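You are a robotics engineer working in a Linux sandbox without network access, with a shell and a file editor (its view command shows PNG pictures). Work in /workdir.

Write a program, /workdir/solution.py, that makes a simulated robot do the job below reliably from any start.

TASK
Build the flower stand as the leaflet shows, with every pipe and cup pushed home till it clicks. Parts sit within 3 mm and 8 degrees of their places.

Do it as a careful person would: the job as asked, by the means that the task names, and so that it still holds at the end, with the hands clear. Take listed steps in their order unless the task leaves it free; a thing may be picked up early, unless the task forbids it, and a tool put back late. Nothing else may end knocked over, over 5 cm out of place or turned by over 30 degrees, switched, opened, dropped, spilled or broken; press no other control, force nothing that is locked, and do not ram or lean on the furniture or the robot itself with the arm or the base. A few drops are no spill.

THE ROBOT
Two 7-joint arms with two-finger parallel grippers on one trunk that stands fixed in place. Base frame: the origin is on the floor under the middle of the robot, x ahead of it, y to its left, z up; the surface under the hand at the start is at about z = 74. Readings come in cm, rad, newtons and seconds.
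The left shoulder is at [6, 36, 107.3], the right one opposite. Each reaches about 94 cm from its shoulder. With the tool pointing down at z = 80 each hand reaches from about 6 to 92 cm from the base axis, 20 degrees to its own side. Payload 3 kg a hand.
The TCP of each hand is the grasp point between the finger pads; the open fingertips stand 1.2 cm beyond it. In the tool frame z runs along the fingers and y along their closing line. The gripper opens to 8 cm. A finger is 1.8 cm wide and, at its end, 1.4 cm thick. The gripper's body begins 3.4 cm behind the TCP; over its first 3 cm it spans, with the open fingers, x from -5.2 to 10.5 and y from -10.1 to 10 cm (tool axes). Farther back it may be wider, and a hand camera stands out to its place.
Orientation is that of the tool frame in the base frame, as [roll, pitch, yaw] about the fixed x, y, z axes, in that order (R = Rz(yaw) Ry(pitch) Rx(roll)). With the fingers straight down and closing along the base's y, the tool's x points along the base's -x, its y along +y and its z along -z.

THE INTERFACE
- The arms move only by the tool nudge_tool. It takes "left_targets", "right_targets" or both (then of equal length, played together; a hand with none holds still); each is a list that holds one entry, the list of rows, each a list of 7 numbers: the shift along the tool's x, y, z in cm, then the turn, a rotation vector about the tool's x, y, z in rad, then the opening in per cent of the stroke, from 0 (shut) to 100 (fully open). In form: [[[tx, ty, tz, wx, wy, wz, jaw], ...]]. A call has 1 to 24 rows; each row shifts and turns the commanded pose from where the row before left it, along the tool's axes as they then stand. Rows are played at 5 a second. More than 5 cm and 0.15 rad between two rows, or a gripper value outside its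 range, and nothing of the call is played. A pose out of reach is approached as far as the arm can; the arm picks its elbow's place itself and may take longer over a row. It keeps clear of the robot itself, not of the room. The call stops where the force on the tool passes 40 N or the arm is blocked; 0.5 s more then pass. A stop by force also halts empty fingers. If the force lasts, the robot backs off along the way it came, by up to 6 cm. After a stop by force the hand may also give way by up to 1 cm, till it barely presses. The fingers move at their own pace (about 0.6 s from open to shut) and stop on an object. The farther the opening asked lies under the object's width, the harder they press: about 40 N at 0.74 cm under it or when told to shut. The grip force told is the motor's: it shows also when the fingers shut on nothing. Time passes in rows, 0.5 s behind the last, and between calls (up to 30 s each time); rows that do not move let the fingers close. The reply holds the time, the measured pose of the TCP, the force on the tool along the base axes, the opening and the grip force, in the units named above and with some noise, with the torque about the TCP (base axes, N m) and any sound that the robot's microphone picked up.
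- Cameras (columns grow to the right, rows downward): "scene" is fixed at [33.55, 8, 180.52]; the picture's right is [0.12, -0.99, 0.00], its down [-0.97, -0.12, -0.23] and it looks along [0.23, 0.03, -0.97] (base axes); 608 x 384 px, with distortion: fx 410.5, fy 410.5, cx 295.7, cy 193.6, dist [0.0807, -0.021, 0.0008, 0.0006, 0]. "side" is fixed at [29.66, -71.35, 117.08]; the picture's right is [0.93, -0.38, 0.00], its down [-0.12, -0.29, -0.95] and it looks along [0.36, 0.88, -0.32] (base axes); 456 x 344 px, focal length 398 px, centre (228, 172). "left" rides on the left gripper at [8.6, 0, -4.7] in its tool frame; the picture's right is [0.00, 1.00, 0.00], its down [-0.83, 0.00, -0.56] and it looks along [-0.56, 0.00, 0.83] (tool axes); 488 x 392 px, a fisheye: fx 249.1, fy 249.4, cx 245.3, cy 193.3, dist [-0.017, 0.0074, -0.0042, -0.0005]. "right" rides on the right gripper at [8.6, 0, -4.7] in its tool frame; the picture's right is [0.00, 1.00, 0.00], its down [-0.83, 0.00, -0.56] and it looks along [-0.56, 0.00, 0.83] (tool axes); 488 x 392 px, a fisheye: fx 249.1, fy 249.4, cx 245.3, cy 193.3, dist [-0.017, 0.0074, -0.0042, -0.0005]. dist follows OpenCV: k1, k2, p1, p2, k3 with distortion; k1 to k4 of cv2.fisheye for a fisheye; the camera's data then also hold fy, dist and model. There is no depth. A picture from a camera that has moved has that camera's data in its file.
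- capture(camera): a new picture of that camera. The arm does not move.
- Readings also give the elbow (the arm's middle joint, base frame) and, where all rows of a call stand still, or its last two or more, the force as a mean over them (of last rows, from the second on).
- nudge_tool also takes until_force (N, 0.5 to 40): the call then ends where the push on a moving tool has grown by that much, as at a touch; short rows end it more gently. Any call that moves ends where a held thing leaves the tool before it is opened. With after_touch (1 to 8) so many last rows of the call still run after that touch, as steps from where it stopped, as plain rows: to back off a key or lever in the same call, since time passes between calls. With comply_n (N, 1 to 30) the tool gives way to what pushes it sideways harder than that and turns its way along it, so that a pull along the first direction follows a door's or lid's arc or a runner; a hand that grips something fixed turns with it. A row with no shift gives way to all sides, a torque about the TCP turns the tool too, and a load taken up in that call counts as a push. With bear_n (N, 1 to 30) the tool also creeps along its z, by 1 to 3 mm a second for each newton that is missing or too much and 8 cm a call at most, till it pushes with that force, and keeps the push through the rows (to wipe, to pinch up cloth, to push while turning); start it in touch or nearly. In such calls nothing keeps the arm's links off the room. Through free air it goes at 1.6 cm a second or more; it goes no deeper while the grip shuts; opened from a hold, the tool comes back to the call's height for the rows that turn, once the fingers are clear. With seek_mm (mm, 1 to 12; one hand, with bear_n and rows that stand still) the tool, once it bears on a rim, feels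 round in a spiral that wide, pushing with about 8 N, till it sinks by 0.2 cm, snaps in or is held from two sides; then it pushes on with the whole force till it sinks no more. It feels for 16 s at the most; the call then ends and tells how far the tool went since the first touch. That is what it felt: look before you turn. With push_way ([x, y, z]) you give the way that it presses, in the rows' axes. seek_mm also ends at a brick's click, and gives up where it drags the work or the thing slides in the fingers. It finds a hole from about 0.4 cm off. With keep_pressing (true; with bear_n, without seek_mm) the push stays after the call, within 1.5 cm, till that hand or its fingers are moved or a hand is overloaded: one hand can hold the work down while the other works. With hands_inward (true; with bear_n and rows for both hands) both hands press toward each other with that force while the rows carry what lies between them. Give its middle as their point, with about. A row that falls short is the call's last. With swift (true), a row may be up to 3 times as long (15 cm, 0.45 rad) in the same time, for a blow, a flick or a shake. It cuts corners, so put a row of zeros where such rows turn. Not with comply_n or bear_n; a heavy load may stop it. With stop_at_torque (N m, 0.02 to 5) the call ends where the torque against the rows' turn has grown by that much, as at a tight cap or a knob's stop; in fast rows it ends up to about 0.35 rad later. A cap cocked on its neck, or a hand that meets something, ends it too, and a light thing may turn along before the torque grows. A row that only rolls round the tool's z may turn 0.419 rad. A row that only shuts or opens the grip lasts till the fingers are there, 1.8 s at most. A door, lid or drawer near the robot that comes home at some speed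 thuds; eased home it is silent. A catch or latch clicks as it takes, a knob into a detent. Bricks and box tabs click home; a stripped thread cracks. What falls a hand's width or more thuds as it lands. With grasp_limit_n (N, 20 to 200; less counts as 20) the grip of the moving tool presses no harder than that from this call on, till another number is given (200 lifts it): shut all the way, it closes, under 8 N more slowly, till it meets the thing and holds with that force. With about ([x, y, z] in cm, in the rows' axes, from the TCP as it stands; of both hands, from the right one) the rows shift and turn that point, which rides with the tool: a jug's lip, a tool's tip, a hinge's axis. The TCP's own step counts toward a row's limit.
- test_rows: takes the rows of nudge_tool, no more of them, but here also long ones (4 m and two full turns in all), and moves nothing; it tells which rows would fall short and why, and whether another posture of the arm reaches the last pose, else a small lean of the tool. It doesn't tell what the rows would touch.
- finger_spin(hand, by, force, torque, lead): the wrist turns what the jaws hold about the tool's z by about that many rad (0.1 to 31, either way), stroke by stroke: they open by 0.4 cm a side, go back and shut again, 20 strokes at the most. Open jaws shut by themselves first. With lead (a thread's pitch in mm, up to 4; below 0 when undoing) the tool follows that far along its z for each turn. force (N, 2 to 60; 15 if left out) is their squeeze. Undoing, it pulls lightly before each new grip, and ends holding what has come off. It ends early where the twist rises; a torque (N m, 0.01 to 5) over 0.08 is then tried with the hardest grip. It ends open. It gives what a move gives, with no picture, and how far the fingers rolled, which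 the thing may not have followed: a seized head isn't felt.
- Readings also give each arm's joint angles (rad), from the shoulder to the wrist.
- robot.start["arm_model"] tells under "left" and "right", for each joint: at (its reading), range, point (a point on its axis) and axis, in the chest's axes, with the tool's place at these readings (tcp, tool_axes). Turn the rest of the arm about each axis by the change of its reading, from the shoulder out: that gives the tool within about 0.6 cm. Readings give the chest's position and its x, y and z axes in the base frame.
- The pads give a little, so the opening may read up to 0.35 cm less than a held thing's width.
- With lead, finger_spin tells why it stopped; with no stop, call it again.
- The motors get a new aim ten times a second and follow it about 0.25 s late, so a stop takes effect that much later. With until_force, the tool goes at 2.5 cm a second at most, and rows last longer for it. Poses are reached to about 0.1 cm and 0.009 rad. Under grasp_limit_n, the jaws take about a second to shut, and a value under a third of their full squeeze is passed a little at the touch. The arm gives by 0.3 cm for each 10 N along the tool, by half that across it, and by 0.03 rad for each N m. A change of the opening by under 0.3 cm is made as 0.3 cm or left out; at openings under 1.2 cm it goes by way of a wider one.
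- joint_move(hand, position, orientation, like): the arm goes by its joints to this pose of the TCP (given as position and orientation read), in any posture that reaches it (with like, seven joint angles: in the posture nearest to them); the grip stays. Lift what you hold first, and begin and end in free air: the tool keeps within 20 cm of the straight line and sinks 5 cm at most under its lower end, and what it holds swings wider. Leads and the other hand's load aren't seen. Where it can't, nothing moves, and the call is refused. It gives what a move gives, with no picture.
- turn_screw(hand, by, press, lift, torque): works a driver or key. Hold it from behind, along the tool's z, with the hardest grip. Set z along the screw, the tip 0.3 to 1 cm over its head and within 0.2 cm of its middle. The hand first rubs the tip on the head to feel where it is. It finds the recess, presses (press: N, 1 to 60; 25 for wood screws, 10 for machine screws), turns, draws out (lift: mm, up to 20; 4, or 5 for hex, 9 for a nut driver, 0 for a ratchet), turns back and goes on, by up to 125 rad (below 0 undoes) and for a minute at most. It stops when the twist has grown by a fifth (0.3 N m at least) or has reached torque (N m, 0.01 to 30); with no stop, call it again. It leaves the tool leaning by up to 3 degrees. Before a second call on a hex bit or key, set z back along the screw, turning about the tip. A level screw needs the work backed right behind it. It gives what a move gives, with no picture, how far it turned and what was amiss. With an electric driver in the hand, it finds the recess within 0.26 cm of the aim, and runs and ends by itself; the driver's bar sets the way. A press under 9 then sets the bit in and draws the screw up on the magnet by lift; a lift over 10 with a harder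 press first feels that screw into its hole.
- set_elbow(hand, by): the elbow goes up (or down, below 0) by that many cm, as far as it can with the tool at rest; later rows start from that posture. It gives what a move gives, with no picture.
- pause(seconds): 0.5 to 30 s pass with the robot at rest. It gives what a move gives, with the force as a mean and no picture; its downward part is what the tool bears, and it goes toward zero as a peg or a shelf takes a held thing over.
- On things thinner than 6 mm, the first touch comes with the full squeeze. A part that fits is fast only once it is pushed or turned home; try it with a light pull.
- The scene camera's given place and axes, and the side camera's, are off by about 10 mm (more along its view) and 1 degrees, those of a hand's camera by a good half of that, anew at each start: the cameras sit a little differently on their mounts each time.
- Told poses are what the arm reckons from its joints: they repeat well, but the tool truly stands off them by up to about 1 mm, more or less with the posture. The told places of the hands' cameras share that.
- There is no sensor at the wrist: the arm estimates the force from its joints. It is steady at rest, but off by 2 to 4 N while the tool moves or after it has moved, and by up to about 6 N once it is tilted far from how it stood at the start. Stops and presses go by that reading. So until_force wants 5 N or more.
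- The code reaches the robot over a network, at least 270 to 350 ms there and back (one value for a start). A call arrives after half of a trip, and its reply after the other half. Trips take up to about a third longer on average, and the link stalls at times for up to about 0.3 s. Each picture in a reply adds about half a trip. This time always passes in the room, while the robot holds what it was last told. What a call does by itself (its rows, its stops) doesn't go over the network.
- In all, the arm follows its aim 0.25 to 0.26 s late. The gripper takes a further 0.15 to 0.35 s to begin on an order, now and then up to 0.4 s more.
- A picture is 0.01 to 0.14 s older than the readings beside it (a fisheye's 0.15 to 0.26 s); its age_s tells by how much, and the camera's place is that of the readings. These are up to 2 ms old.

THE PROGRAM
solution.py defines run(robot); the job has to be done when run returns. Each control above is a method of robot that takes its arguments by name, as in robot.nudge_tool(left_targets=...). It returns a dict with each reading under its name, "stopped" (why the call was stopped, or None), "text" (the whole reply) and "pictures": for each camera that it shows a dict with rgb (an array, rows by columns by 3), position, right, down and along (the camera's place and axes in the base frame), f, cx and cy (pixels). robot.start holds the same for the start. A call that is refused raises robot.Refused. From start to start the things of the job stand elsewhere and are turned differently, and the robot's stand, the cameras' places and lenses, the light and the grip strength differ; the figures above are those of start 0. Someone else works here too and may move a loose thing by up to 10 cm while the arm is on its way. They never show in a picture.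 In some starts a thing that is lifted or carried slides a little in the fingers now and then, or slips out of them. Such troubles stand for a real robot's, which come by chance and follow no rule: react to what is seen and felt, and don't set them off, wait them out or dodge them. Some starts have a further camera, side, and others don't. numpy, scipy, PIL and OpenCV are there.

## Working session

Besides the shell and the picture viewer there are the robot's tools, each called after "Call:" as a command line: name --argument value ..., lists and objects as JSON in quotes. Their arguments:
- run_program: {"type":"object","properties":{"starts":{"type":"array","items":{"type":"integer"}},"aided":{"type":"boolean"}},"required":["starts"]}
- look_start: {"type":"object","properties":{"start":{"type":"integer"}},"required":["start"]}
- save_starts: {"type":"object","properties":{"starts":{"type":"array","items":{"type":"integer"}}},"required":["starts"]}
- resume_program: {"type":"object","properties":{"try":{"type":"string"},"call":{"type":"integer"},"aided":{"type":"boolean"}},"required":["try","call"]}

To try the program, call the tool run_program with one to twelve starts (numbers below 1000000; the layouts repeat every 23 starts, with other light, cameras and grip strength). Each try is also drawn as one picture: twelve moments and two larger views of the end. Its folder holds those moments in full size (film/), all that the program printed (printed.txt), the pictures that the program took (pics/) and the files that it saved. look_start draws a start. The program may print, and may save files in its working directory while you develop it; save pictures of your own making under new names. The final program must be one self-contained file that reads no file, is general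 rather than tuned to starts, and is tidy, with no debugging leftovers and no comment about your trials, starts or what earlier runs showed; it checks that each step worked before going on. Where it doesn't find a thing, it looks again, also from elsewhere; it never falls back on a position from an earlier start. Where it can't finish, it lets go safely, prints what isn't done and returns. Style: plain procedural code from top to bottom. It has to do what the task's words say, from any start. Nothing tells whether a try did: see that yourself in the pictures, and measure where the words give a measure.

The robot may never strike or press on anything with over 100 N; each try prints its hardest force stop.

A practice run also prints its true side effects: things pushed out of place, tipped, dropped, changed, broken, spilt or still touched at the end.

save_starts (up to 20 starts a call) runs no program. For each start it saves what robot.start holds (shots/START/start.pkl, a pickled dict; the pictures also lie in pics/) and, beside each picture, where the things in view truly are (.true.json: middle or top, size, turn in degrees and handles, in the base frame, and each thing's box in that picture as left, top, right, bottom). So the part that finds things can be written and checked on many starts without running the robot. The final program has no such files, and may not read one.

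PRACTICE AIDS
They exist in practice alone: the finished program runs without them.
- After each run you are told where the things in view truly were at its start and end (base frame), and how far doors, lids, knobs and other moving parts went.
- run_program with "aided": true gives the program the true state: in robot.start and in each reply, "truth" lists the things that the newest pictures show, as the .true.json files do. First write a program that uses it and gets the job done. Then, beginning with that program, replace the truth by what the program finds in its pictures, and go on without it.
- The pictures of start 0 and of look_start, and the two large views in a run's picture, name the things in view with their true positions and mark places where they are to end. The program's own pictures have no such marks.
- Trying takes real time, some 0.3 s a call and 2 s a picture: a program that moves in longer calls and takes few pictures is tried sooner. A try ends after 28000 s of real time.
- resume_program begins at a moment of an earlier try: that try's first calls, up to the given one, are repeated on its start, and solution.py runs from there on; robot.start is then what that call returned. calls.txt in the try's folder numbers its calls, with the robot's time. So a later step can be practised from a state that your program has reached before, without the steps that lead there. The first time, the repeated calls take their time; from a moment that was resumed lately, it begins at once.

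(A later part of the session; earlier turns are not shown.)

View /workdir/tmp/s0_scene.png

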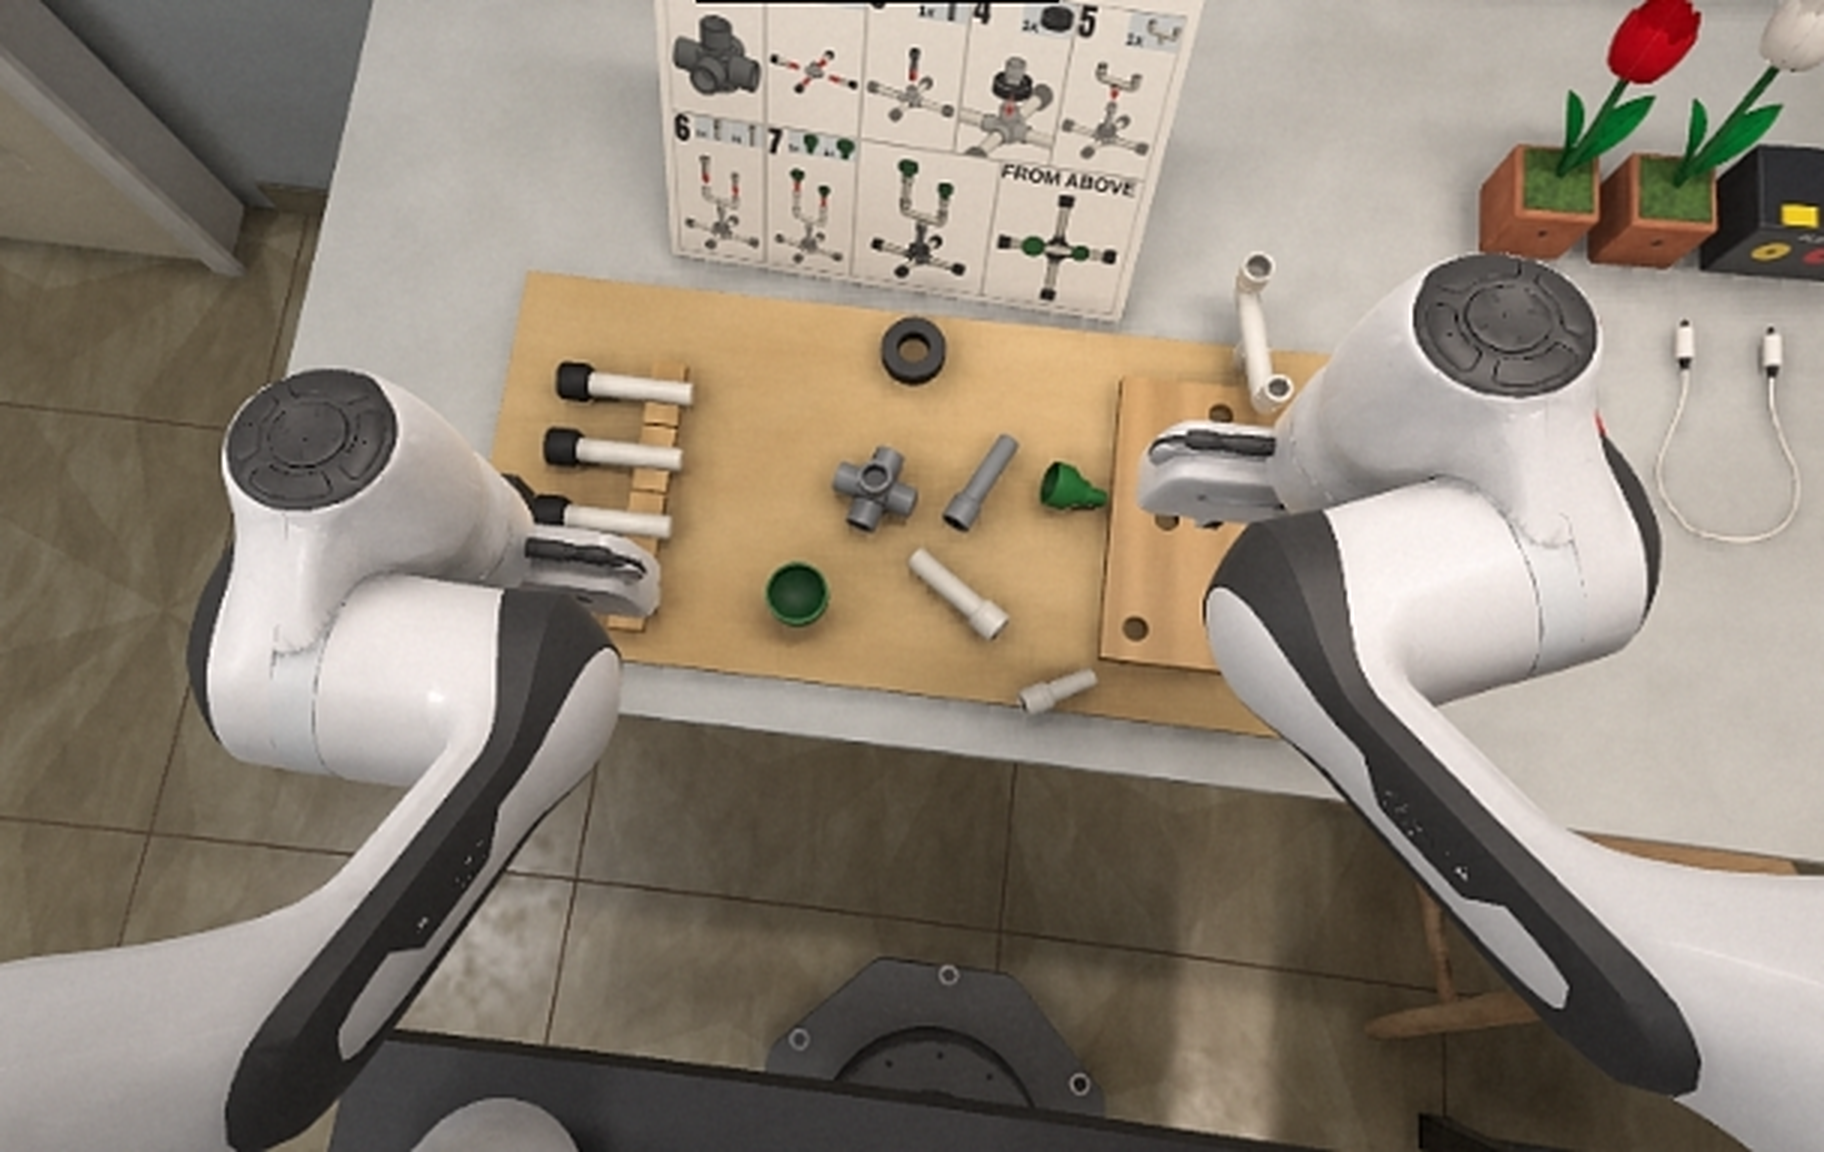

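View /workdir/tmp/s0_side.png

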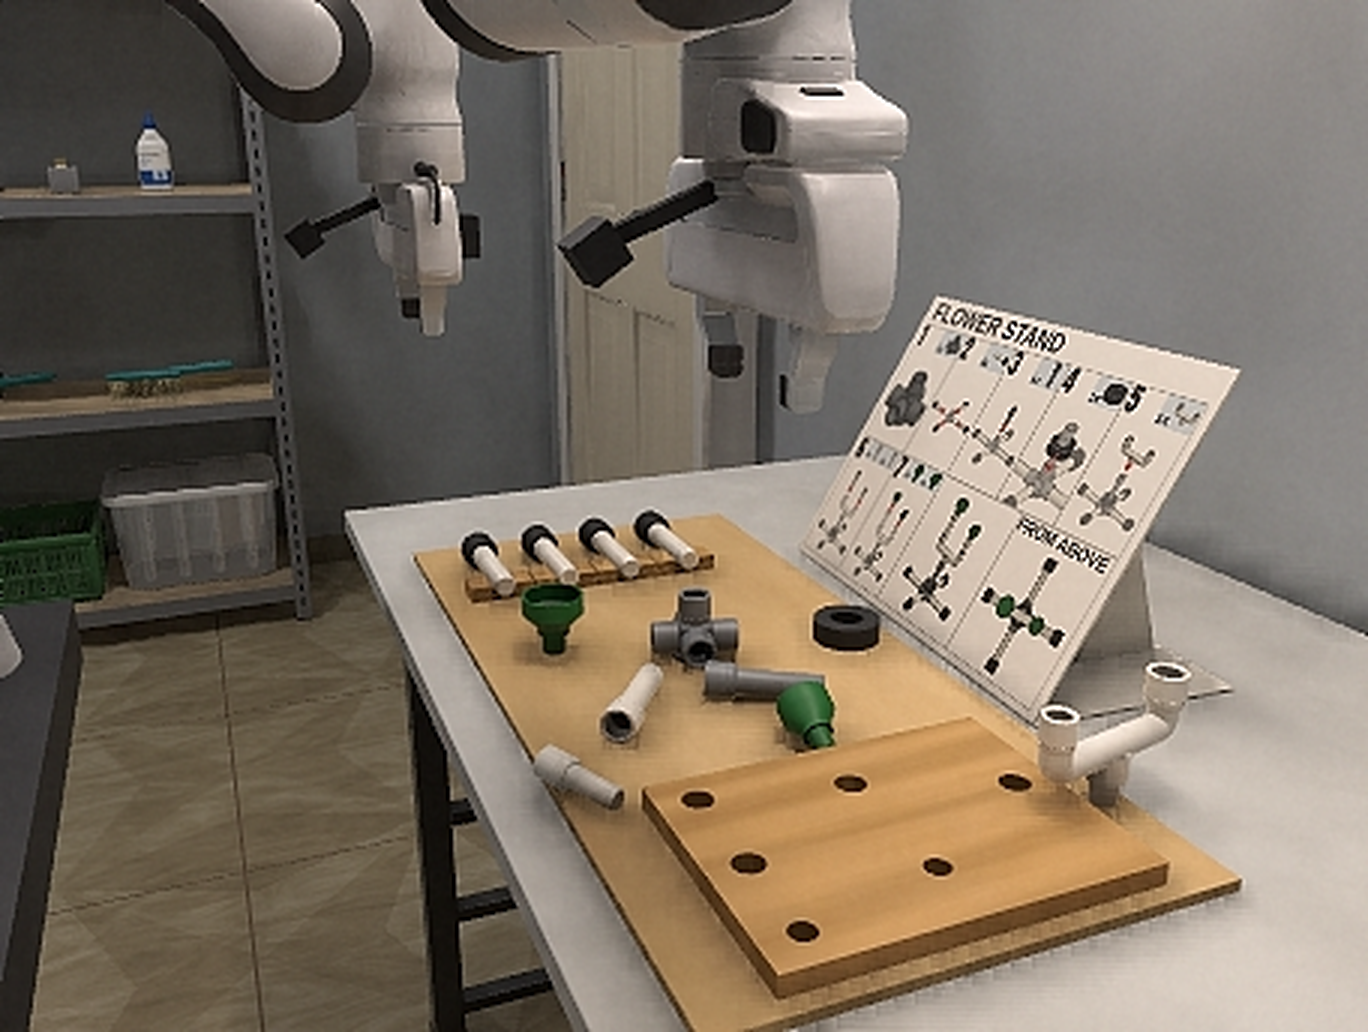

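View /workdir/tmp/s0_right.png

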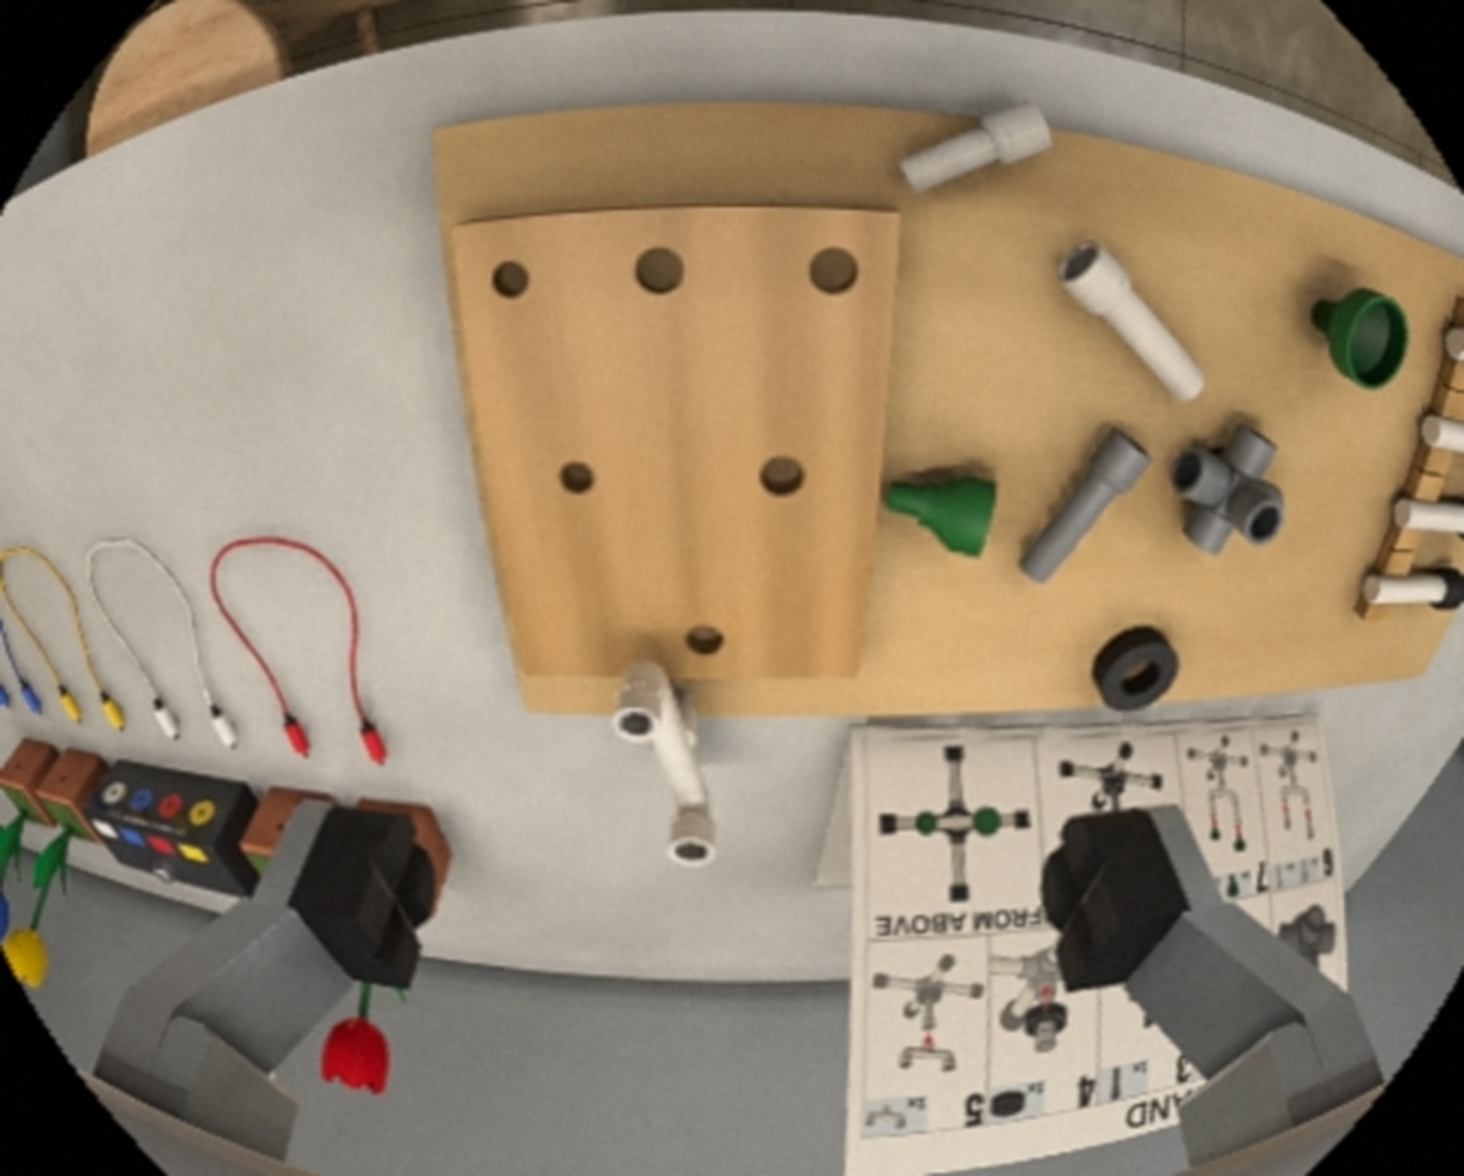

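```bash
cd /workdir; cat > tmp/tr.py <<'E'
import json,glob,sys,pickle
def truth(s):
    T={}
    for f in sorted(glob.glob(f'/workdir/shots/{s}/pics/*.true.json')):
        for t in json.load(open(f))['things']:
            T[(t['name'],tuple(t['centre']))]=t
    return list(T.values())
if __name__=='__main__':
    from collections import defaultdict
    D=defaultdict(list)
    for s in range(25):
        for t in truth(s): D[t['name']].append((s,t))
    for n,L in D.items():
        print(n)
        seen=set()
        for s,t in L:
            if n=='stand leg' and s in seen: continue
            seen.add(s)
            print('  ',s,t['centre'],t['size'],t['yaw'],t['tilt'],t['foot_top_z'],{k:v for k,v in t.items() if k not in('name','centre','size','yaw','tilt','foot_top_z','box')} or '')
E
python3 tmp/tr.py | awk '{gsub(/, /,","); print}' | head -330
```

```text
five-way pipe hub
   0 [65.7,13.4,77.7] [7.2,7.2,5.6] -105.0 0 [74.9,80.5] 
   1 [52.7,-6.6,77.7] [7.2,7.2,5.6] -175.0 0 [74.9,80.5] 
   2 [62.0,4.6,77.7] [7.2,7.2,5.6] 8.0 0 [74.9,80.5] 
   3 [61.7,4.0,77.7] [7.2,7.2,5.6] 102.0 0 [74.9,80.5] 
   4 [44.8,3.5,77.7] [7.2,7.2,5.6] 3.0 0 [74.9,80.5] 
   5 [58.1,8.5,77.7] [7.2,7.2,5.6] -94.0 0 [74.9,80.5] 
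   6 [54.6,15.2,77.7] [7.2,7.2,5.6] -79.0 0 [74.9,80.5] 
   7 [55.3,-8.0,77.7] [7.2,7.2,5.6] -90.0 0 [74.9,80.5] 
   8 [62.2,7.8,77.7] [7.2,7.2,5.6] 15.0 0 [74.9,80.5] 
   9 [43.8,-6.1,77.7] [7.2,7.2,5.6] -71.0 0 [74.9,80.5] 
   10 [46.6,23.7,77.7] [7.2,7.2,5.6] 92.0 0 [74.9,80.5] 
   11 [78.9,10.0,77.7] [7.2,7.2,5.6] 94.0 0 [74.9,80.5] 
   12 [36.3,9.7,77.2] [7.2,7.2,5.6] -81.0 16 [73.4,81.1] 
   13 [65.0,2.2,77.7] [7.2,7.2,5.6] 120.0 0 [74.9,80.5] 
   14 [57.8,-0.6,77.7] [7.2,7.2,5.6] -124.0 0 [74.9,80.5] 
   15 [65.8,-8.0,77.7] [7.2,7.2,5.6] -130.0 0 [74.9,80.5] 
   16 [62.8,6.0,77.7] [7.2,7.2,5.6] 86.0 0 [74.9,80.5] 
   17 [71.9,-2.3,77.7] [7.2,7.2,5.6] 8.0 0 [74.9,80.5] 
   18 [67.0,17.3,77.7] [7.2,7.2,5.6] -89.0 0 [74.9,80.5] 
   19 [68.0,2.8,77.7] [7.2,7.2,5.6] -4.0 0 [74.9,80.5] 
   20 [64.0,3.5,77.7] [7.2,7.2,5.6] -6.0 0 [74.9,80.5] 
   21 [51.6,23.2,77.3] [7.2,7.2,5.6] 114.0 17 [73.2,81.4] 
   22 [60.9,3.0,77.7] [7.2,7.2,5.6] -172.0 0 [74.9,80.5] 
   23 [65.7,13.4,77.7] [7.2,7.2,5.6] -105.0 0 [74.9,80.5] 
   24 [52.7,-6.6,77.7] [7.2,7.2,5.6] -175.0 0 [74.9,80.5] 
iron ring weight
   0 [79.3,11.6,75.9] [5.8,5.8,2.0] -102.0 0 [74.9,76.9] 
   1 [72.2,13.7,75.9] [5.8,5.8,2.0] -110.0 0 [74.9,76.9] 
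   2 [92.6,36.7,75.9] [5.8,5.8,2.0] 1.0 0 [74.9,76.9] 
   3 [77.8,18.2,75.9] [5.8,5.8,2.0] -89.0 0 [74.9,76.9] 
   4 [72.1,12.0,75.9] [5.8,5.8,2.0] -108.0 0 [74.9,76.9] 
   5 [84.9,21.8,75.0] [5.8,5.8,2.0] -150.0 0 [74.0,76.0] 
   6 [79.5,25.0,75.9] [5.8,5.8,2.0] 90.0 0 [74.9,76.9] 
   7 [71.9,8.6,75.9] [5.8,5.8,2.0] 83.0 0 [74.9,76.9] 
   8 [76.3,16.9,75.9] [5.8,5.8,2.0] -149.0 0 [74.9,76.9] 
   9 [60.3,15.5,75.9] [5.8,5.8,2.0] -40.0 0 [74.9,76.9] 
   10 [74.1,9.7,75.9] [5.8,5.8,2.0] 157.0 0 [74.9,76.9] 
   11 [94.4,30.4,75.7] [5.8,5.8,2.0] -176.0 15 [73.9,77.5] 
   12 [66.8,-3.9,75.9] [5.8,5.8,2.0] 15.0 0 [74.9,76.9] 
   13 [78.6,-0.5,75.9] [5.8,5.8,2.0] 0.0 0 [74.9,76.9] 
   14 [73.3,7.5,75.9] [5.8,5.8,2.0] -165.0 0 [74.9,76.9] 
   15 [82.1,-3.8,75.9] [5.8,5.8,2.0] -146.0 0 [74.9,76.9] 
   16 [75.1,-1.6,75.9] [5.8,5.8,2.0] 156.0 0 [74.9,76.9] 
   17 [83.1,1.0,75.9] [5.8,5.8,2.0] 136.0 0 [74.9,76.9] 
   18 [86.8,7.2,75.9] [5.8,5.8,2.0] 17.0 0 [74.9,76.9] 
   19 [78.9,-0.2,75.9] [5.8,5.8,2.0] -22.0 0 [74.9,76.9] 
   20 [79.4,21.4,75.7] [5.8,5.8,2.0] -130.0 15 [73.7,77.7] 
   21 [85.4,43.0,75.9] [5.8,5.8,2.0] 152.0 0 [74.9,76.9] 
   22 [72.2,5.2,75.9] [5.8,5.8,2.0] -8.0 0 [74.9,76.9] 
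   23 [79.3,11.6,75.9] [5.8,5.8,2.0] -102.0 0 [74.9,76.9] 
   24 [72.2,13.7,75.9] [5.8,5.8,2.0] -110.0 0 [74.9,76.9] 
stand leg
   0 [54.0,36.6,76.6] [3.4,3.4,11.8] 0.0 90 [74.6,78.6] 
   1 [54.0,31.6,76.6] [3.4,3.4,11.8] 0.0 90 [74.6,78.6] 
   2 [64.0,31.6,76.6] [3.4,3.4,11.8] 0.0 90 [74.6,78.6] 
   3 [59.0,36.6,76.6] [3.4,3.4,11.8] 0.0 90 [74.6,78.6] 
   4 [49.0,31.6,76.6] [3.4,3.4,11.8] 0.0 90 [74.6,78.6] 
   5 [49.0,21.6,76.6] [3.4,3.4,11.8] 0.0 90 [74.6,78.6] 
   6 [54.0,26.6,76.6] [3.4,3.4,11.8] 0.0 90 [74.6,78.6] 
   7 [49.0,26.6,76.6] [3.4,3.4,11.8] 0.0 90 [74.6,78.6] 
   8 [54.0,31.6,76.6] [3.4,3.4,11.8] 0.0 90 [74.6,78.6] 
   9 [44.0,31.6,76.6] [3.4,3.4,11.8] 0.0 90 [74.6,78.6] 
   10 [49.0,36.6,76.6] [3.4,3.4,11.8] 0.0 90 [74.6,78.6] 
   11 [64.0,31.6,76.6] [3.4,3.4,11.8] 0.0 90 [74.6,78.6] 
   12 [44.0,31.6,76.6] [3.4,3.4,11.8] 0.0 90 [74.6,78.6] 
   13 [54.0,16.6,76.6] [3.4,3.4,11.8] 0.0 90 [74.6,78.6] 
   14 [49.0,21.6,76.6] [3.4,3.4,11.8] 0.0 90 [74.6,78.6] 
   15 [59.0,16.6,76.6] [3.4,3.4,11.8] 0.0 90 [74.6,78.6] 
   16 [54.0,26.6,76.6] [3.4,3.4,11.8] 0.0 90 [74.6,78.6] 
   17 [59.0,26.6,76.6] [3.4,3.4,11.8] 0.0 90 [74.6,78.6] 
   18 [64.0,36.6,76.6] [3.4,3.4,11.8] 0.0 90 [74.6,78.6] 
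   19 [59.0,31.6,76.6] [3.4,3.4,11.8] 0.0 90 [74.6,78.6] 
   20 [49.0,16.6,76.6] [3.4,3.4,11.8] 0.0 90 [74.6,78.6] 
   21 [59.0,36.6,76.6] [3.4,3.4,11.8] 0.0 90 [74.6,78.6] 
   22 [49.0,21.6,76.6] [3.4,3.4,11.8] 0.0 90 [74.6,78.6] 
   23 [54.0,36.6,76.6] [3.4,3.4,11.8] 0.0 90 [74.6,78.6] 
   24 [54.0,31.6,76.6] [3.4,3.4,11.8] 0.0 90 [74.6,78.6] 
grey upright pipe
   0 [67.7,4.2,76.1] [2.7,2.7,9.3] 49.0 87 [74.3,78.0] 
   1 [59.6,-9.0,76.1] [2.7,2.7,9.3] -179.0 87 [74.5,77.8] 
   2 [65.6,16.5,76.1] [2.7,2.7,9.3] 26.0 87 [74.3,78.0] 
   3 [52.4,-25.5,75.7] [2.7,2.7,9.3] 131.0 78 [73.2,78.2] 
   4 [58.2,-40.0,75.2] [2.7,2.7,9.3] 85.0 87 [73.1,77.4] 
   5 [53.8,-0.5,76.1] [2.7,2.7,9.3] -177.0 87 [74.2,78.1] 
   6 [48.1,-3.7,75.8] [2.7,2.7,9.3] -124.0 79 [73.5,78.1] 
   7 [62.5,-7.2,76.1] [2.7,2.7,9.3] -13.0 87 [74.3,78.0] 
   8 [70.9,-37.9,75.2] [2.7,2.7,9.3] -94.0 87 [73.1,77.4] 
   9 [40.9,-36.1,75.6] [2.7,2.7,9.3] 21.0 94 [73.6,77.6] 
   10 [61.3,16.8,76.1] [2.7,2.7,9.3] -33.0 87 [74.3,78.0] 
   11 [76.8,-1.7,76.1] [2.7,2.7,9.3] 79.0 87 [74.3,78.0] 
   12 [53.8,11.3,76.1] [2.7,2.7,9.3] -63.0 87 [74.3,78.0] 
   13 [57.1,-7.6,76.1] [2.7,2.7,9.3] -3.0 87 [74.3,78.0] 
   14 [45.9,7.8,76.1] [2.7,2.7,9.3] -4.0 87 [74.3,78.0] 
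   15 [59.7,-16.6,76.1] [2.7,2.7,9.3] 64.0 87 [74.3,78.0] 
   16 [53.3,-2.6,76.1] [2.7,2.7,9.3] 35.0 87 [74.3,78.0] 
   17 [64.6,-14.3,76.1] [2.7,2.7,9.3] 56.0 87 [74.3,78.0] 
   18 [58.1,-20.7,75.8] [2.7,2.7,9.3] 129.0 96 [73.6,78.0] 
   19 [54.9,-5.3,76.1] [2.7,2.7,9.3] -65.0 87 [74.5,77.8] 
   20 [51.8,-10.4,76.1] [2.7,2.7,9.3] 34.0 87 [74.3,78.0] 
   21 [56.0,-13.3,76.1] [2.7,2.7,9.3] -14.0 87 [74.3,78.0] 
   22 [46.0,-36.5,76.1] [2.7,2.7,9.3] -171.0 87 [74.3,78.0] 
   23 [67.7,4.2,76.1] [2.7,2.7,9.3] 49.0 87 [74.3,78.0] 
   24 [59.6,-9.0,76.1] [2.7,2.7,9.3] -179.0 87 [74.5,77.8] 
pipe fork
   0 [81.8,-17.9,78.9] [13.5,2.7,8.0] -168.0 0 [74.9,82.9] 
   1 [80.2,-22.8,78.9] [13.5,2.7,8.0] -5.0 0 [74.9,82.9] 
   2 [83.7,2.4,76.3] [13.5,2.7,8.0] -94.0 91 [74.7,77.9] 
   3 [90.4,-22.4,75.6] [13.5,2.7,8.0] -117.0 83 [73.2,78.0] 
   4 [68.1,-6.0,76.3] [13.5,2.7,8.0] -21.0 91 [74.7,77.9] 
   5 [65.2,-16.0,76.3] [13.5,2.7,8.0] 1.0 91 [74.7,77.9] 
   6 [83.1,-30.9,76.3] [13.5,2.7,8.0] -93.0 91 [74.7,77.9] 
   7 [79.4,-29.7,75.8] [13.5,2.7,8.0] -84.0 78 [73.5,78.1] 
   8 [76.8,0.1,76.3] [13.5,2.7,8.0] -43.0 91 [74.7,77.9] 
   9 [66.0,-20.9,78.9] [13.5,2.7,8.0] -90.0 0 [74.9,82.9] 
   10 [79.1,-17.6,75.9] [13.5,2.7,8.0] -99.0 76 [73.5,78.3] 
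   11 [84.9,-5.4,76.3] [13.5,2.7,8.0] 5.0 91 [74.7,77.9] 
   12 [66.0,-20.9,78.9] [13.5,2.7,8.0] -90.0 0 [74.9,82.9] 
   13 [84.2,-34.4,76.2] [13.5,2.7,8.0] 36.0 96 [73.7,78.6] 
   14 [71.0,-30.9,78.9] [13.5,2.7,8.0] -90.0 0 [74.9,82.9] 
   15 [80.4,-26.2,78.9] [13.5,2.7,8.0] 103.0 0 [74.9,82.9] 
   16 [79.9,-19.8,78.9] [13.5,2.7,8.0] -105.0 0 [74.9,82.9] 
   17 [85.4,-12.3,76.3] [13.5,2.7,8.0] 91.0 92 [74.7,77.9] 
   18 [87.7,-3.8,76.3] [13.5,2.7,8.0] -34.0 91 [74.7,77.9] 
   19 [87.1,-26.9,78.9] [13.5,2.7,8.0] 44.0 0 [74.9,82.9] 
   20 [76.6,-42.0,78.9] [13.5,2.7,8.0] 79.0 0 [74.9,82.9] 
   21 [81.5,-2.5,76.3] [13.5,2.7,8.0] 163.0 91 [74.7,77.9] 
   22 [71.1,-15.3,76.3] [13.5,2.7,8.0] -21.0 91 [74.7,77.9] 
   23 [81.8,-18.0,78.9] [13.5,2.7,8.0] -168.0 0 [74.9,82.9] 
   24 [80.2,-22.8,78.9] [13.5,2.7,8.0] -5.0 0 [74.9,82.9] 
long thick riser
   0 [57.4,5.4,76.1] [2.7,2.7,9.8] -22.0 87 [74.3,78.0] 
   1 [48.6,5.4,75.9] [2.7,2.7,9.8] -118.0 83 [73.7,78.1] 
   2 [63.5,-7.8,76.1] [2.7,2.7,9.8] 7.0 87 [74.4,77.9] 
   3 [61.0,-36.8,75.2] [2.7,2.7,9.8] -156.0 87 [73.6,76.9] 
   4 [47.8,-34.4,75.8] [2.7,2.7,9.8] -12.0 95 [73.8,77.8] 
   5 [51.0,-17.0,76.1] [2.7,2.7,9.8] 10.0 87 [74.2,78.1] 
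   6 [51.5,-23.6,76.1] [2.7,2.7,9.8] -17.0 87 [74.3,78.0] 
   7 [47.4,-38.4,75.8] [2.7,2.7,9.8] -15.0 96 [73.8,77.9] 
   8 [53.8,-35.5,75.7] [2.7,2.7,9.8] 9.0 94 [73.8,77.6] 
   9 [61.3,-35.6,75.2] [2.7,2.7,9.8] -95.0 87 [73.1,77.4] 
   10 [52.6,-2.5,76.1] [2.7,2.7,9.8] -78.0 87 [74.3,78.0] 
   11 [74.5,2.9,76.1] [2.7,2.7,9.8] 103.0 87 [74.3,78.0] 
   12 [39.1,2.3,75.9] [2.7,2.7,9.8] -122.0 90 [74.3,77.5] 
   13 [63.2,-17.1,76.1] [2.7,2.7,9.8] -34.0 87 [74.3,78.0] 
   14 [44.2,-23.2,75.9] [2.7,2.7,9.8] 142.0 90 [74.3,77.5] 
   15 [58.3,-50.6,75.7] [2.7,2.7,9.8] -25.0 94 [74.0,77.4] 
   16 [46.4,-12.1,75.2] [2.7,2.7,9.8] 171.0 87 [73.1,77.4] 
   17 [54.6,-41.4,75.2] [2.7,2.7,9.8] -161.0 87 [73.6,76.9] 
   18 [59.7,-7.3,76.0] [2.7,2.7,9.8] -94.0 85 [74.0,78.0] 
   19 [65.0,-9.2,76.1] [2.7,2.7,9.8] -24.0 87 [74.5,77.7] 
   20 [44.6,-16.1,75.9] [2.7,2.7,9.8] 73.0 90 [74.3,77.5] 
   21 [71.7,11.3,76.1] [2.7,2.7,9.8] -1.0 87 [74.3,78.0] 
   22 [58.9,-48.0,75.2] [2.7,2.7,9.8] -128.0 87 [73.1,77.4] 
   23 [57.4,5.4,76.1] [2.7,2.7,9.8] -22.0 87 [74.3,78.0] 
   24 [48.6,5.4,75.9] [2.7,2.7,9.8] -118.0 83 [73.7,78.1] 
short thin riser
   0 [50.1,-4.0,75.9] [2.3,2.3,6.6] -127.0 85 [74.3,77.6] 
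   1 [66.0,-38.0,75.0] [2.3,2.3,6.6] -144.0 85 [73.4,76.7] 
   2 [60.3,-27.0,75.9] [2.3,2.3,6.6] -155.0 85 [74.3,77.6] 
   3 [74.8,-30.3,75.0] [2.3,2.3,6.6] -80.0 85 [73.1,76.9] 
   4 [64.2,-37.2,75.0] [2.3,2.3,6.6] -110.0 85 [73.4,76.7] 
   5 [60.3,-11.1,75.9] [2.3,2.3,6.6] -103.0 85 [74.3,77.6] 
   6 [63.0,-39.7,75.0] [2.3,2.3,6.6] -103.0 85 [73.1,76.9] 
   7 [47.5,-3.0,75.9] [2.3,2.3,6.6] -124.0 85 [74.3,77.6] 
   8 [55.8,-8.0,75.9] [2.3,2.3,6.6] 135.0 85 [74.3,77.6] 
   9 [51.2,-10.5,75.9] [2.3,2.3,6.6] 68.0 85 [74.3,77.6] 
   10 [41.3,-22.6,75.5] [2.3,2.3,6.6] 129.0 75 [73.3,77.7] 
   11 [62.7,0.8,75.9] [2.3,2.3,6.6] -75.0 85 [74.3,77.6] 
   12 [51.6,-36.9,75.0] [2.3,2.3,6.6] -105.0 85 [73.4,76.7] 
   13 [46.7,-28.0,75.0] [2.3,2.3,6.6] -170.0 85 [73.1,76.9] 
   14 [49.6,-10.3,75.9] [2.3,2.3,6.6] -82.0 85 [74.3,77.6] 
   15 [54.1,-18.5,75.7] [2.3,2.3,6.6] -71.0 90 [74.3,77.1] 
   16 [62.5,-14.8,75.9] [2.3,2.3,6.6] 99.0 85 [74.3,77.6] 
   17 [57.9,-0.3,75.9] [2.3,2.3,6.6] 119.0 85 [74.3,77.6] 
   18 [59.2,-14.0,75.9] [2.3,2.3,6.6] -130.0 85 [74.3,77.6] 
   19 [69.4,-35.6,75.0] [2.3,2.3,6.6] -79.0 85 [73.4,76.7] 
   20 [43.1,-42.5,75.6] [2.3,2.3,6.6] 114.0 98 [73.8,77.4] 
   21 [55.9,-23.8,75.9] [2.3,2.3,6.6] 128.0 85 [74.3,77.6] 
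   22 [53.2,-49.1,75.0] [2.3,2.3,6.6] -82.0 85 [73.4,76.7] 
   23 [50.1,-4.0,75.9] [2.3,2.3,6.6] -127.0 85 [74.3,77.6] 
   24 [66.0,-38.0,75.0] [2.3,2.3,6.6] -144.0 85 [73.4,76.7] 
wide flower cup
   0 [55.0,18.6,77.5] [5.2,4.9,5.2] 46.0 0 [74.9,80.1] 
   1 [51.5,14.1,77.5] [5.2,4.9,5.2] 71.0 0 [74.9,80.1] 
   2 [76.0,-17.0,77.5] [5.2,4.9,5.2] -90.0 0 [74.9,80.1] 
   3 [54.3,-15.4,77.5] [5.2,4.9,5.2] 125.0 0 [74.9,80.1] 
   4 [54.5,4.9,77.5] [5.2,4.9,5.2] -123.0 0 [74.9,80.1] 
   5 [49.6,-49.2,76.6] [5.2,4.9,5.2] -48.0 0 [74.0,79.2] 
   6 [67.3,2.7,77.5] [5.2,4.9,5.2] 117.0 0 [74.9,80.1] 
   7 [61.9,-43.4,76.6] [5.2,4.9,5.2] 102.0 0 [74.0,79.2] 
   8 [52.0,6.9,77.5] [5.2,4.9,5.2] 84.0 0 [74.9,80.1] 
   9 [60.6,-37.8,76.6] [5.2,4.9,5.2] -150.0 0 [74.0,79.2] 
   10 [61.5,-2.6,77.5] [5.2,4.9,5.2] 8.0 0 [74.9,80.1] 
   11 [69.5,-39.9,76.6] [5.2,4.9,5.2] -74.0 0 [74.0,79.2] 
   12 [46.8,-10.3,77.5] [5.2,4.9,5.2] -75.0 0 [74.9,80.1] 
   13 [55.1,-20.3,77.5] [5.2,4.9,5.2] -66.0 0 [74.9,80.1] 
   14 [68.6,-46.4,75.9] [5.2,4.9,5.2] -147.0 67 [72.6,79.2] 
   15 [79.9,-51.5,75.9] [5.2,4.9,5.2] -180.0 67 [72.6,79.2] 
   16 [49.8,7.5,77.5] [5.2,4.9,5.2] 73.0 0 [74.9,80.1] 
   17 [56.9,-44.1,76.6] [5.2,4.9,5.2] -179.0 1 [74.0,79.3] 
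   18 [63.6,-33.4,76.6] [5.2,4.9,5.2] -59.0 0 [74.0,79.2] 
   19 [57.2,-24.0,77.5] [5.2,4.9,5.2] -59.0 0 [74.9,80.1] 
   20 [58.3,-19.6,77.5] [5.2,4.9,5.2] 1.0 0 [74.9,80.1] 
   21 [59.8,5.6,77.5] [5.2,4.9,5.2] 86.0 0 [74.9,80.1] 
   22 [57.0,-16.4,77.5] [5.2,4.9,5.2] -33.0 0 [74.9,80.1] 
   23 [55.0,18.6,77.5] [5.2,4.9,5.2] 46.0 0 [74.9,80.1] 
   24 [51.5,14.1,77.5] [5.2,4.9,5.2] 71.0 0 [74.9,80.1] 
narrow flower cup
   0 [67.6,-4.0,76.4] [4.0,3.8,5.2] 174.0 72 [73.8,79.0] 
   1 [52.3,-40.1,75.5] [4.0,3.8,5.2] 158.0 72 [72.9,78.1] 
   2 [74.3,-8.7,76.4] [4.0,3.8,5.2] 66.0 72 [73.8,79.0] 
   3 [72.9,0.9,76.4] [4.0,3.8,5.2] 50.0 72 [73.8,79.0] 
   4 [64.8,2.2,76.4] [4.0,3.8,5.2] -85.0 72 [73.8,79.0] 
   5 [42.6,-38.8,75.8] [4.0,3.8,5.2] -95.0 87 [73.8,77.9] 
   6 [67.7,-15.2,76.4] [4.0,3.8,5.2] -126.0 72 [73.8,79.0] 
   7 [45.6,-15.5,76.4] [4.0,3.8,5.2] -17.0 72 [73.8,79.0] 
   8 [59.8,-37.7,75.5] [4.0,3.8,5.2] 93.0 72 [72.9,78.1] 
   9 [57.2,-9.7,76.4] [4.0,3.8,5.2] 81.0 72 [73.8,79.0] 
   10 [66.9,-32.1,75.5] [4.0,3.8,5.2] 146.0 72 [72.3,78.7] 
   11 [80.3,-35.9,75.5] [4.0,3.8,5.2] -111.0 72 [72.9,78.1] 
   12 [53.7,1.3,76.4] [4.0,3.8,5.2] 61.0 72 [73.8,79.0] 
   13 [48.1,-35.4,76.0] [4.0,3.8,5.2] -88.0 93 [74.0,78.1] 
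   14 [48.9,-18.1,76.4] [4.0,3.8,5.2] 35.0 72 [73.8,79.0] 
   15 [68.1,-24.3,76.4] [4.0,3.8,5.2] 153.0 72 [73.8,79.0] 
   16 [67.7,-40.8,75.5] [4.0,3.8,5.2] -23.0 72 [72.9,78.1] 
   17 [67.2,-8.8,76.4] [4.0,3.8,5.2] -7.0 72 [73.8,79.0] 
   18 [67.3,-0.5,76.4] [4.0,3.8,5.2] 164.0 72 [73.8,79.0] 
   19 [55.3,-13.2,76.4] [4.0,3.8,5.2] 165.0 72 [73.8,79.0] 
   20 [70.6,-50.9,75.5] [4.0,3.8,5.2] -104.0 72 [72.3,78.7] 
   21 [67.2,6.8,76.4] [4.0,3.8,5.2] 57.0 72 [73.8,79.0] 
   22 [45.7,-18.8,76.4] [4.0,3.8,5.2] 35.0 72 [73.8,79.0] 
   23 [67.6,-4.1,76.4] [4.0,3.8,5.2] 174.0 72 [73.8,79.0] 
   24 [52.3,-40.1,75.5] [4.0,3.8,5.2] 158.0 72 [72.9,78.1] 
notched wooden rest
   0 [63.3,33.2,75.6] [3.0,24.6,1.5] -90.0 0 [74.9,76.4] 
   1 [63.3,28.2,75.6] [3.0,24.6,1.5] -90.0 0 [74.9,76.4] 
   2 [73.3,28.2,75.6] [3.0,24.6,1.5] -90.0 0 [74.9,76.4] 
   3 [68.3,33.2,75.6] [3.0,24.6,1.5] -90.0 0 [74.9,76.4] 
   4 [58.3,28.2,75.6] [3.0,24.6,1.5] -90.0 0 [74.9,76.4] 
   5 [58.3,18.2,75.6] [3.0,24.6,1.5] -90.0 0 [74.9,76.4] 
   6 [63.3,23.2,75.6] [3.0,24.6,1.5] -90.0 0 [74.9,76.4] 
   7 [58.3,23.2,75.6] [3.0,24.6,1.5] -90.0 0 [74.9,76.4] 
   8 [63.3,28.2,75.6] [3.0,24.6,1.5] -90.0 0 [74.9,76.4] 
   9 [53.3,28.2,75.6] [3.0,24.6,1.5] -90.0 0 [74.9,76.4] 
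   10 [58.3,33.2,75.6] [3.0,24.6,1.5] -90.0 0 [74.9,76.4] 
   11 [73.3,28.2,75.6] [3.0,24.6,1.5] -90.0 0 [74.9,76.4] 
   12 [53.3,28.2,75.6] [3.0,24.6,1.5] -90.0 0 [74.9,76.4] 
   13 [63.3,13.2,75.6] [3.0,24.6,1.5] -90.0 0 [74.9,76.4] 
   14 [58.3,18.2,75.6] [3.0,24.6,1.5] -90.0 0 [74.9,76.4] 
   15 [68.3,13.2,75.6] [3.0,24.6,1.5] -90.0 0 [74.9,76.4] 
   16 [63.3,23.2,75.6] [3.0,24.6,1.5] -90.0 0 [74.9,76.4] 
   17 [68.3,23.2,75.6] [3.0,24.6,1.5] -90.0 0 [74.9,76.4] 
   18 [73.3,33.2,75.6] [3.0,24.6,1.5] -90.0 0 [74.9,76.4] 
   19 [68.3,28.2,75.6] [3.0,24.6,1.5] -90.0 0 [74.9,76.4] 
   20 [58.3,13.2,75.6] [3.0,24.6,1.5] -90.0 0 [74.9,76.4] 
   22 [58.3,18.2,75.6] [3.0,24.6,1.5] -90.0 0 [74.9,76.4] 
   23 [63.3,33.2,75.6] [3.0,24.6,1.5] -90.0 0 [74.9,76.4] 
   24 [63.3,28.2,75.6] [3.0,24.6,1.5] -90.0 0 [74.9,76.4] 
drilled wooden block
   0 [66.0,-17.0,75.7] [19.6,25.6,1.6] -90.0 0 [74.9,76.5] 
   1 [66.0,-22.0,75.7] [19.6,25.6,1.6] -90.0 0 [74.9,76.5] 
   2 [76.0,-22.0,75.7] [19.6,25.6,1.6] -90.0 0 [74.9,76.5] 
   3 [71.0,-17.0,75.7] [19.6,25.6,1.6] -90.0 0 [74.9,76.5] 
   4 [61.0,-22.0,75.7] [19.6,25.6,1.6] -90.0 0 [74.9,76.5] 
   5 [61.0,-32.0,75.7] [19.6,25.6,1.6] -90.0 0 [74.9,76.5] 
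   6 [66.0,-27.0,75.7] [19.6,25.6,1.6] -90.0 0 [74.9,76.5] 
   7 [61.0,-27.0,75.7] [19.6,25.6,1.6] -90.0 0 [74.9,76.5] 
   8 [66.0,-22.0,75.7] [19.6,25.6,1.6] -90.0 0 [74.9,76.5] 
   9 [56.0,-22.0,75.7] [19.6,25.6,1.6] -90.0 0 [74.9,76.5] 
   10 [61.0,-17.0,75.7] [19.6,25.6,1.6] -90.0 0 [74.9,76.5] 
   11 [76.0,-22.0,75.7] [19.6,25.6,1.6] -90.0 0 [74.9,76.5] 
   12 [56.0,-22.0,75.7] [19.6,25.6,1.6] -90.0 0 [74.9,76.5] 
   13 [66.0,-37.0,75.7] [19.6,25.6,1.6] -90.0 0 [74.9,76.5] 
   14 [61.0,-32.0,75.7] [19.6,25.6,1.6] -90.0 0 [74.9,76.5] 
   15 [71.0,-37.0,75.7] [19.6,25.6,1.6] -90.0 0 [74.9,76.5] 
   16 [66.0,-27.0,75.7] [19.6,25.6,1.6] -90.0 0 [74.9,76.5] 
   17 [71.0,-27.0,75.7] [19.6,25.6,1.6] -90.0 0 [74.9,76.5] 
   18 [76.0,-17.0,75.7] [19.6,25.6,1.6] -90.0 0 [74.9,76.5] 
   19 [71.0,-22.0,75.7] [19.6,25.6,1.6] -90.0 0 [74.9,76.5] 
   20 [61.0,-37.0,75.7] [19.6,25.6,1.6] -90.0 0 [74.9,76.5] 
   21 [71.0,-17.0,75.7] [19.6,25.6,1.6] -90.0 0 [74.9,76.5] 
   22 [61.0,-32.0,75.7] [19.6,25.6,1.6] -90.0 0 [74.9,76.5] 
   23 [66.0,-17.0,75.7] [19.6,25.6,1.6] -90.0 0 [74.9,76.5] 
   24 [66.0,-22.0,75.7] [19.6,25.6,1.6] -90.0 0 [74.9,76.5] 
pipe work board
   0 [66.0,10.0,74.4] [76.0,35.0,0.9] -90.0 0 [74.0,74.9] 
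   1 [66.0,5.0,74.4] [76.0,35.0,0.9] -90.0 0 [74.0,74.9] 
   2 [76.0,5.0,74.4] [76.0,35.0,0.9] -90.0 0 [74.0,74.9] 
   3 [71.0,10.0,74.4] [76.0,35.0,0.9] -90.0 0 [74.0,74.9] 
   4 [61.0,5.0,74.4] [76.0,35.0,0.9] -90.0 0 [74.0,74.9] 
   5 [61.0,-5.0,74.4] [76.0,35.0,0.9] -90.0 0 [74.0,74.9] 
   6 [66.0,0.0,74.4] [76.0,35.0,0.9] -90.0 0 [74.0,74.9] 
   7 [61.0,0.0,74.4] [76.0,35.0,0.9] -90.0 0 [74.0,74.9] 
   8 [66.0,5.0,74.4] [76.0,35.0,0.9] -90.0 0 [74.0,74.9] 
   10 [61.0,10.0,74.4] [76.0,35.0,0.9] -90.0 0 [74.0,74.9] 
   11 [76.0,5.0,74.4] [76.0,35.0,0.9] -90.0 0 [74.0,74.9] 
   12 [56.0,5.0,74.4] [76.0,35.0,0.9] -90.0 0 [74.0,74.9] 
   13 [66.0,-10.0,74.4] [76.0,35.0,0.9] -90.0 0 [74.0,74.9] 
   14 [61.0,-5.0,74.4] [76.0,35.0,0.9] -90.0 0 [74.0,74.9] 
   15 [71.0,-10.0,74.4] [76.0,35.0,0.9] -90.0 0 [74.0,74.9] 
   16 [66.0,0.0,74.4] [76.0,35.0,0.9] -90.0 0 [74.0,74.9] 
   17 [71.0,0.0,74.4] [76.0,35.0,0.9] -90.0 0 [74.0,74.9] 
   18 [76.0,10.0,74.4] [76.0,35.0,0.9] -90.0 0 [74.0,74.9] 
   19 [71.0,5.0,74.4] [76.0,35.0,0.9] -90.0 0 [74.0,74.9] 
   20 [61.0,-10.0,74.4] [76.0,35.0,0.9] -90.0 0 [74.0,74.9] 
   21 [71.0,10.0,74.4] [76.0,35.0,0.9] -90.0 0 [74.0,74.9] 
   22 [61.0,-5.0,74.4] [76.0,35.0,0.9] -90.0 0 [74.0,74.9] 
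   23 [66.0,10.0,74.4] [76.0,35.0,0.9] -90.0 0 [74.0,74.9] 
   24 [66.0,5.0,74.4] [76.0,35.0,0.9] -90.0 0 [74.0,74.9] 
red leadTraceback (most recent call last):
  File "/workdir/tmp/tr.py", line 19, in <module>
    print('  ',s,t['centre'],t['size'],t['yaw'],t['tilt'],t['foot_top_z'],{k:v for k,v in t.items() if k not in('name','centre','size','yaw','tilt','foot_top_z','box')} or '')
                             ~^^^^^^^^
KeyError: 'size'
```

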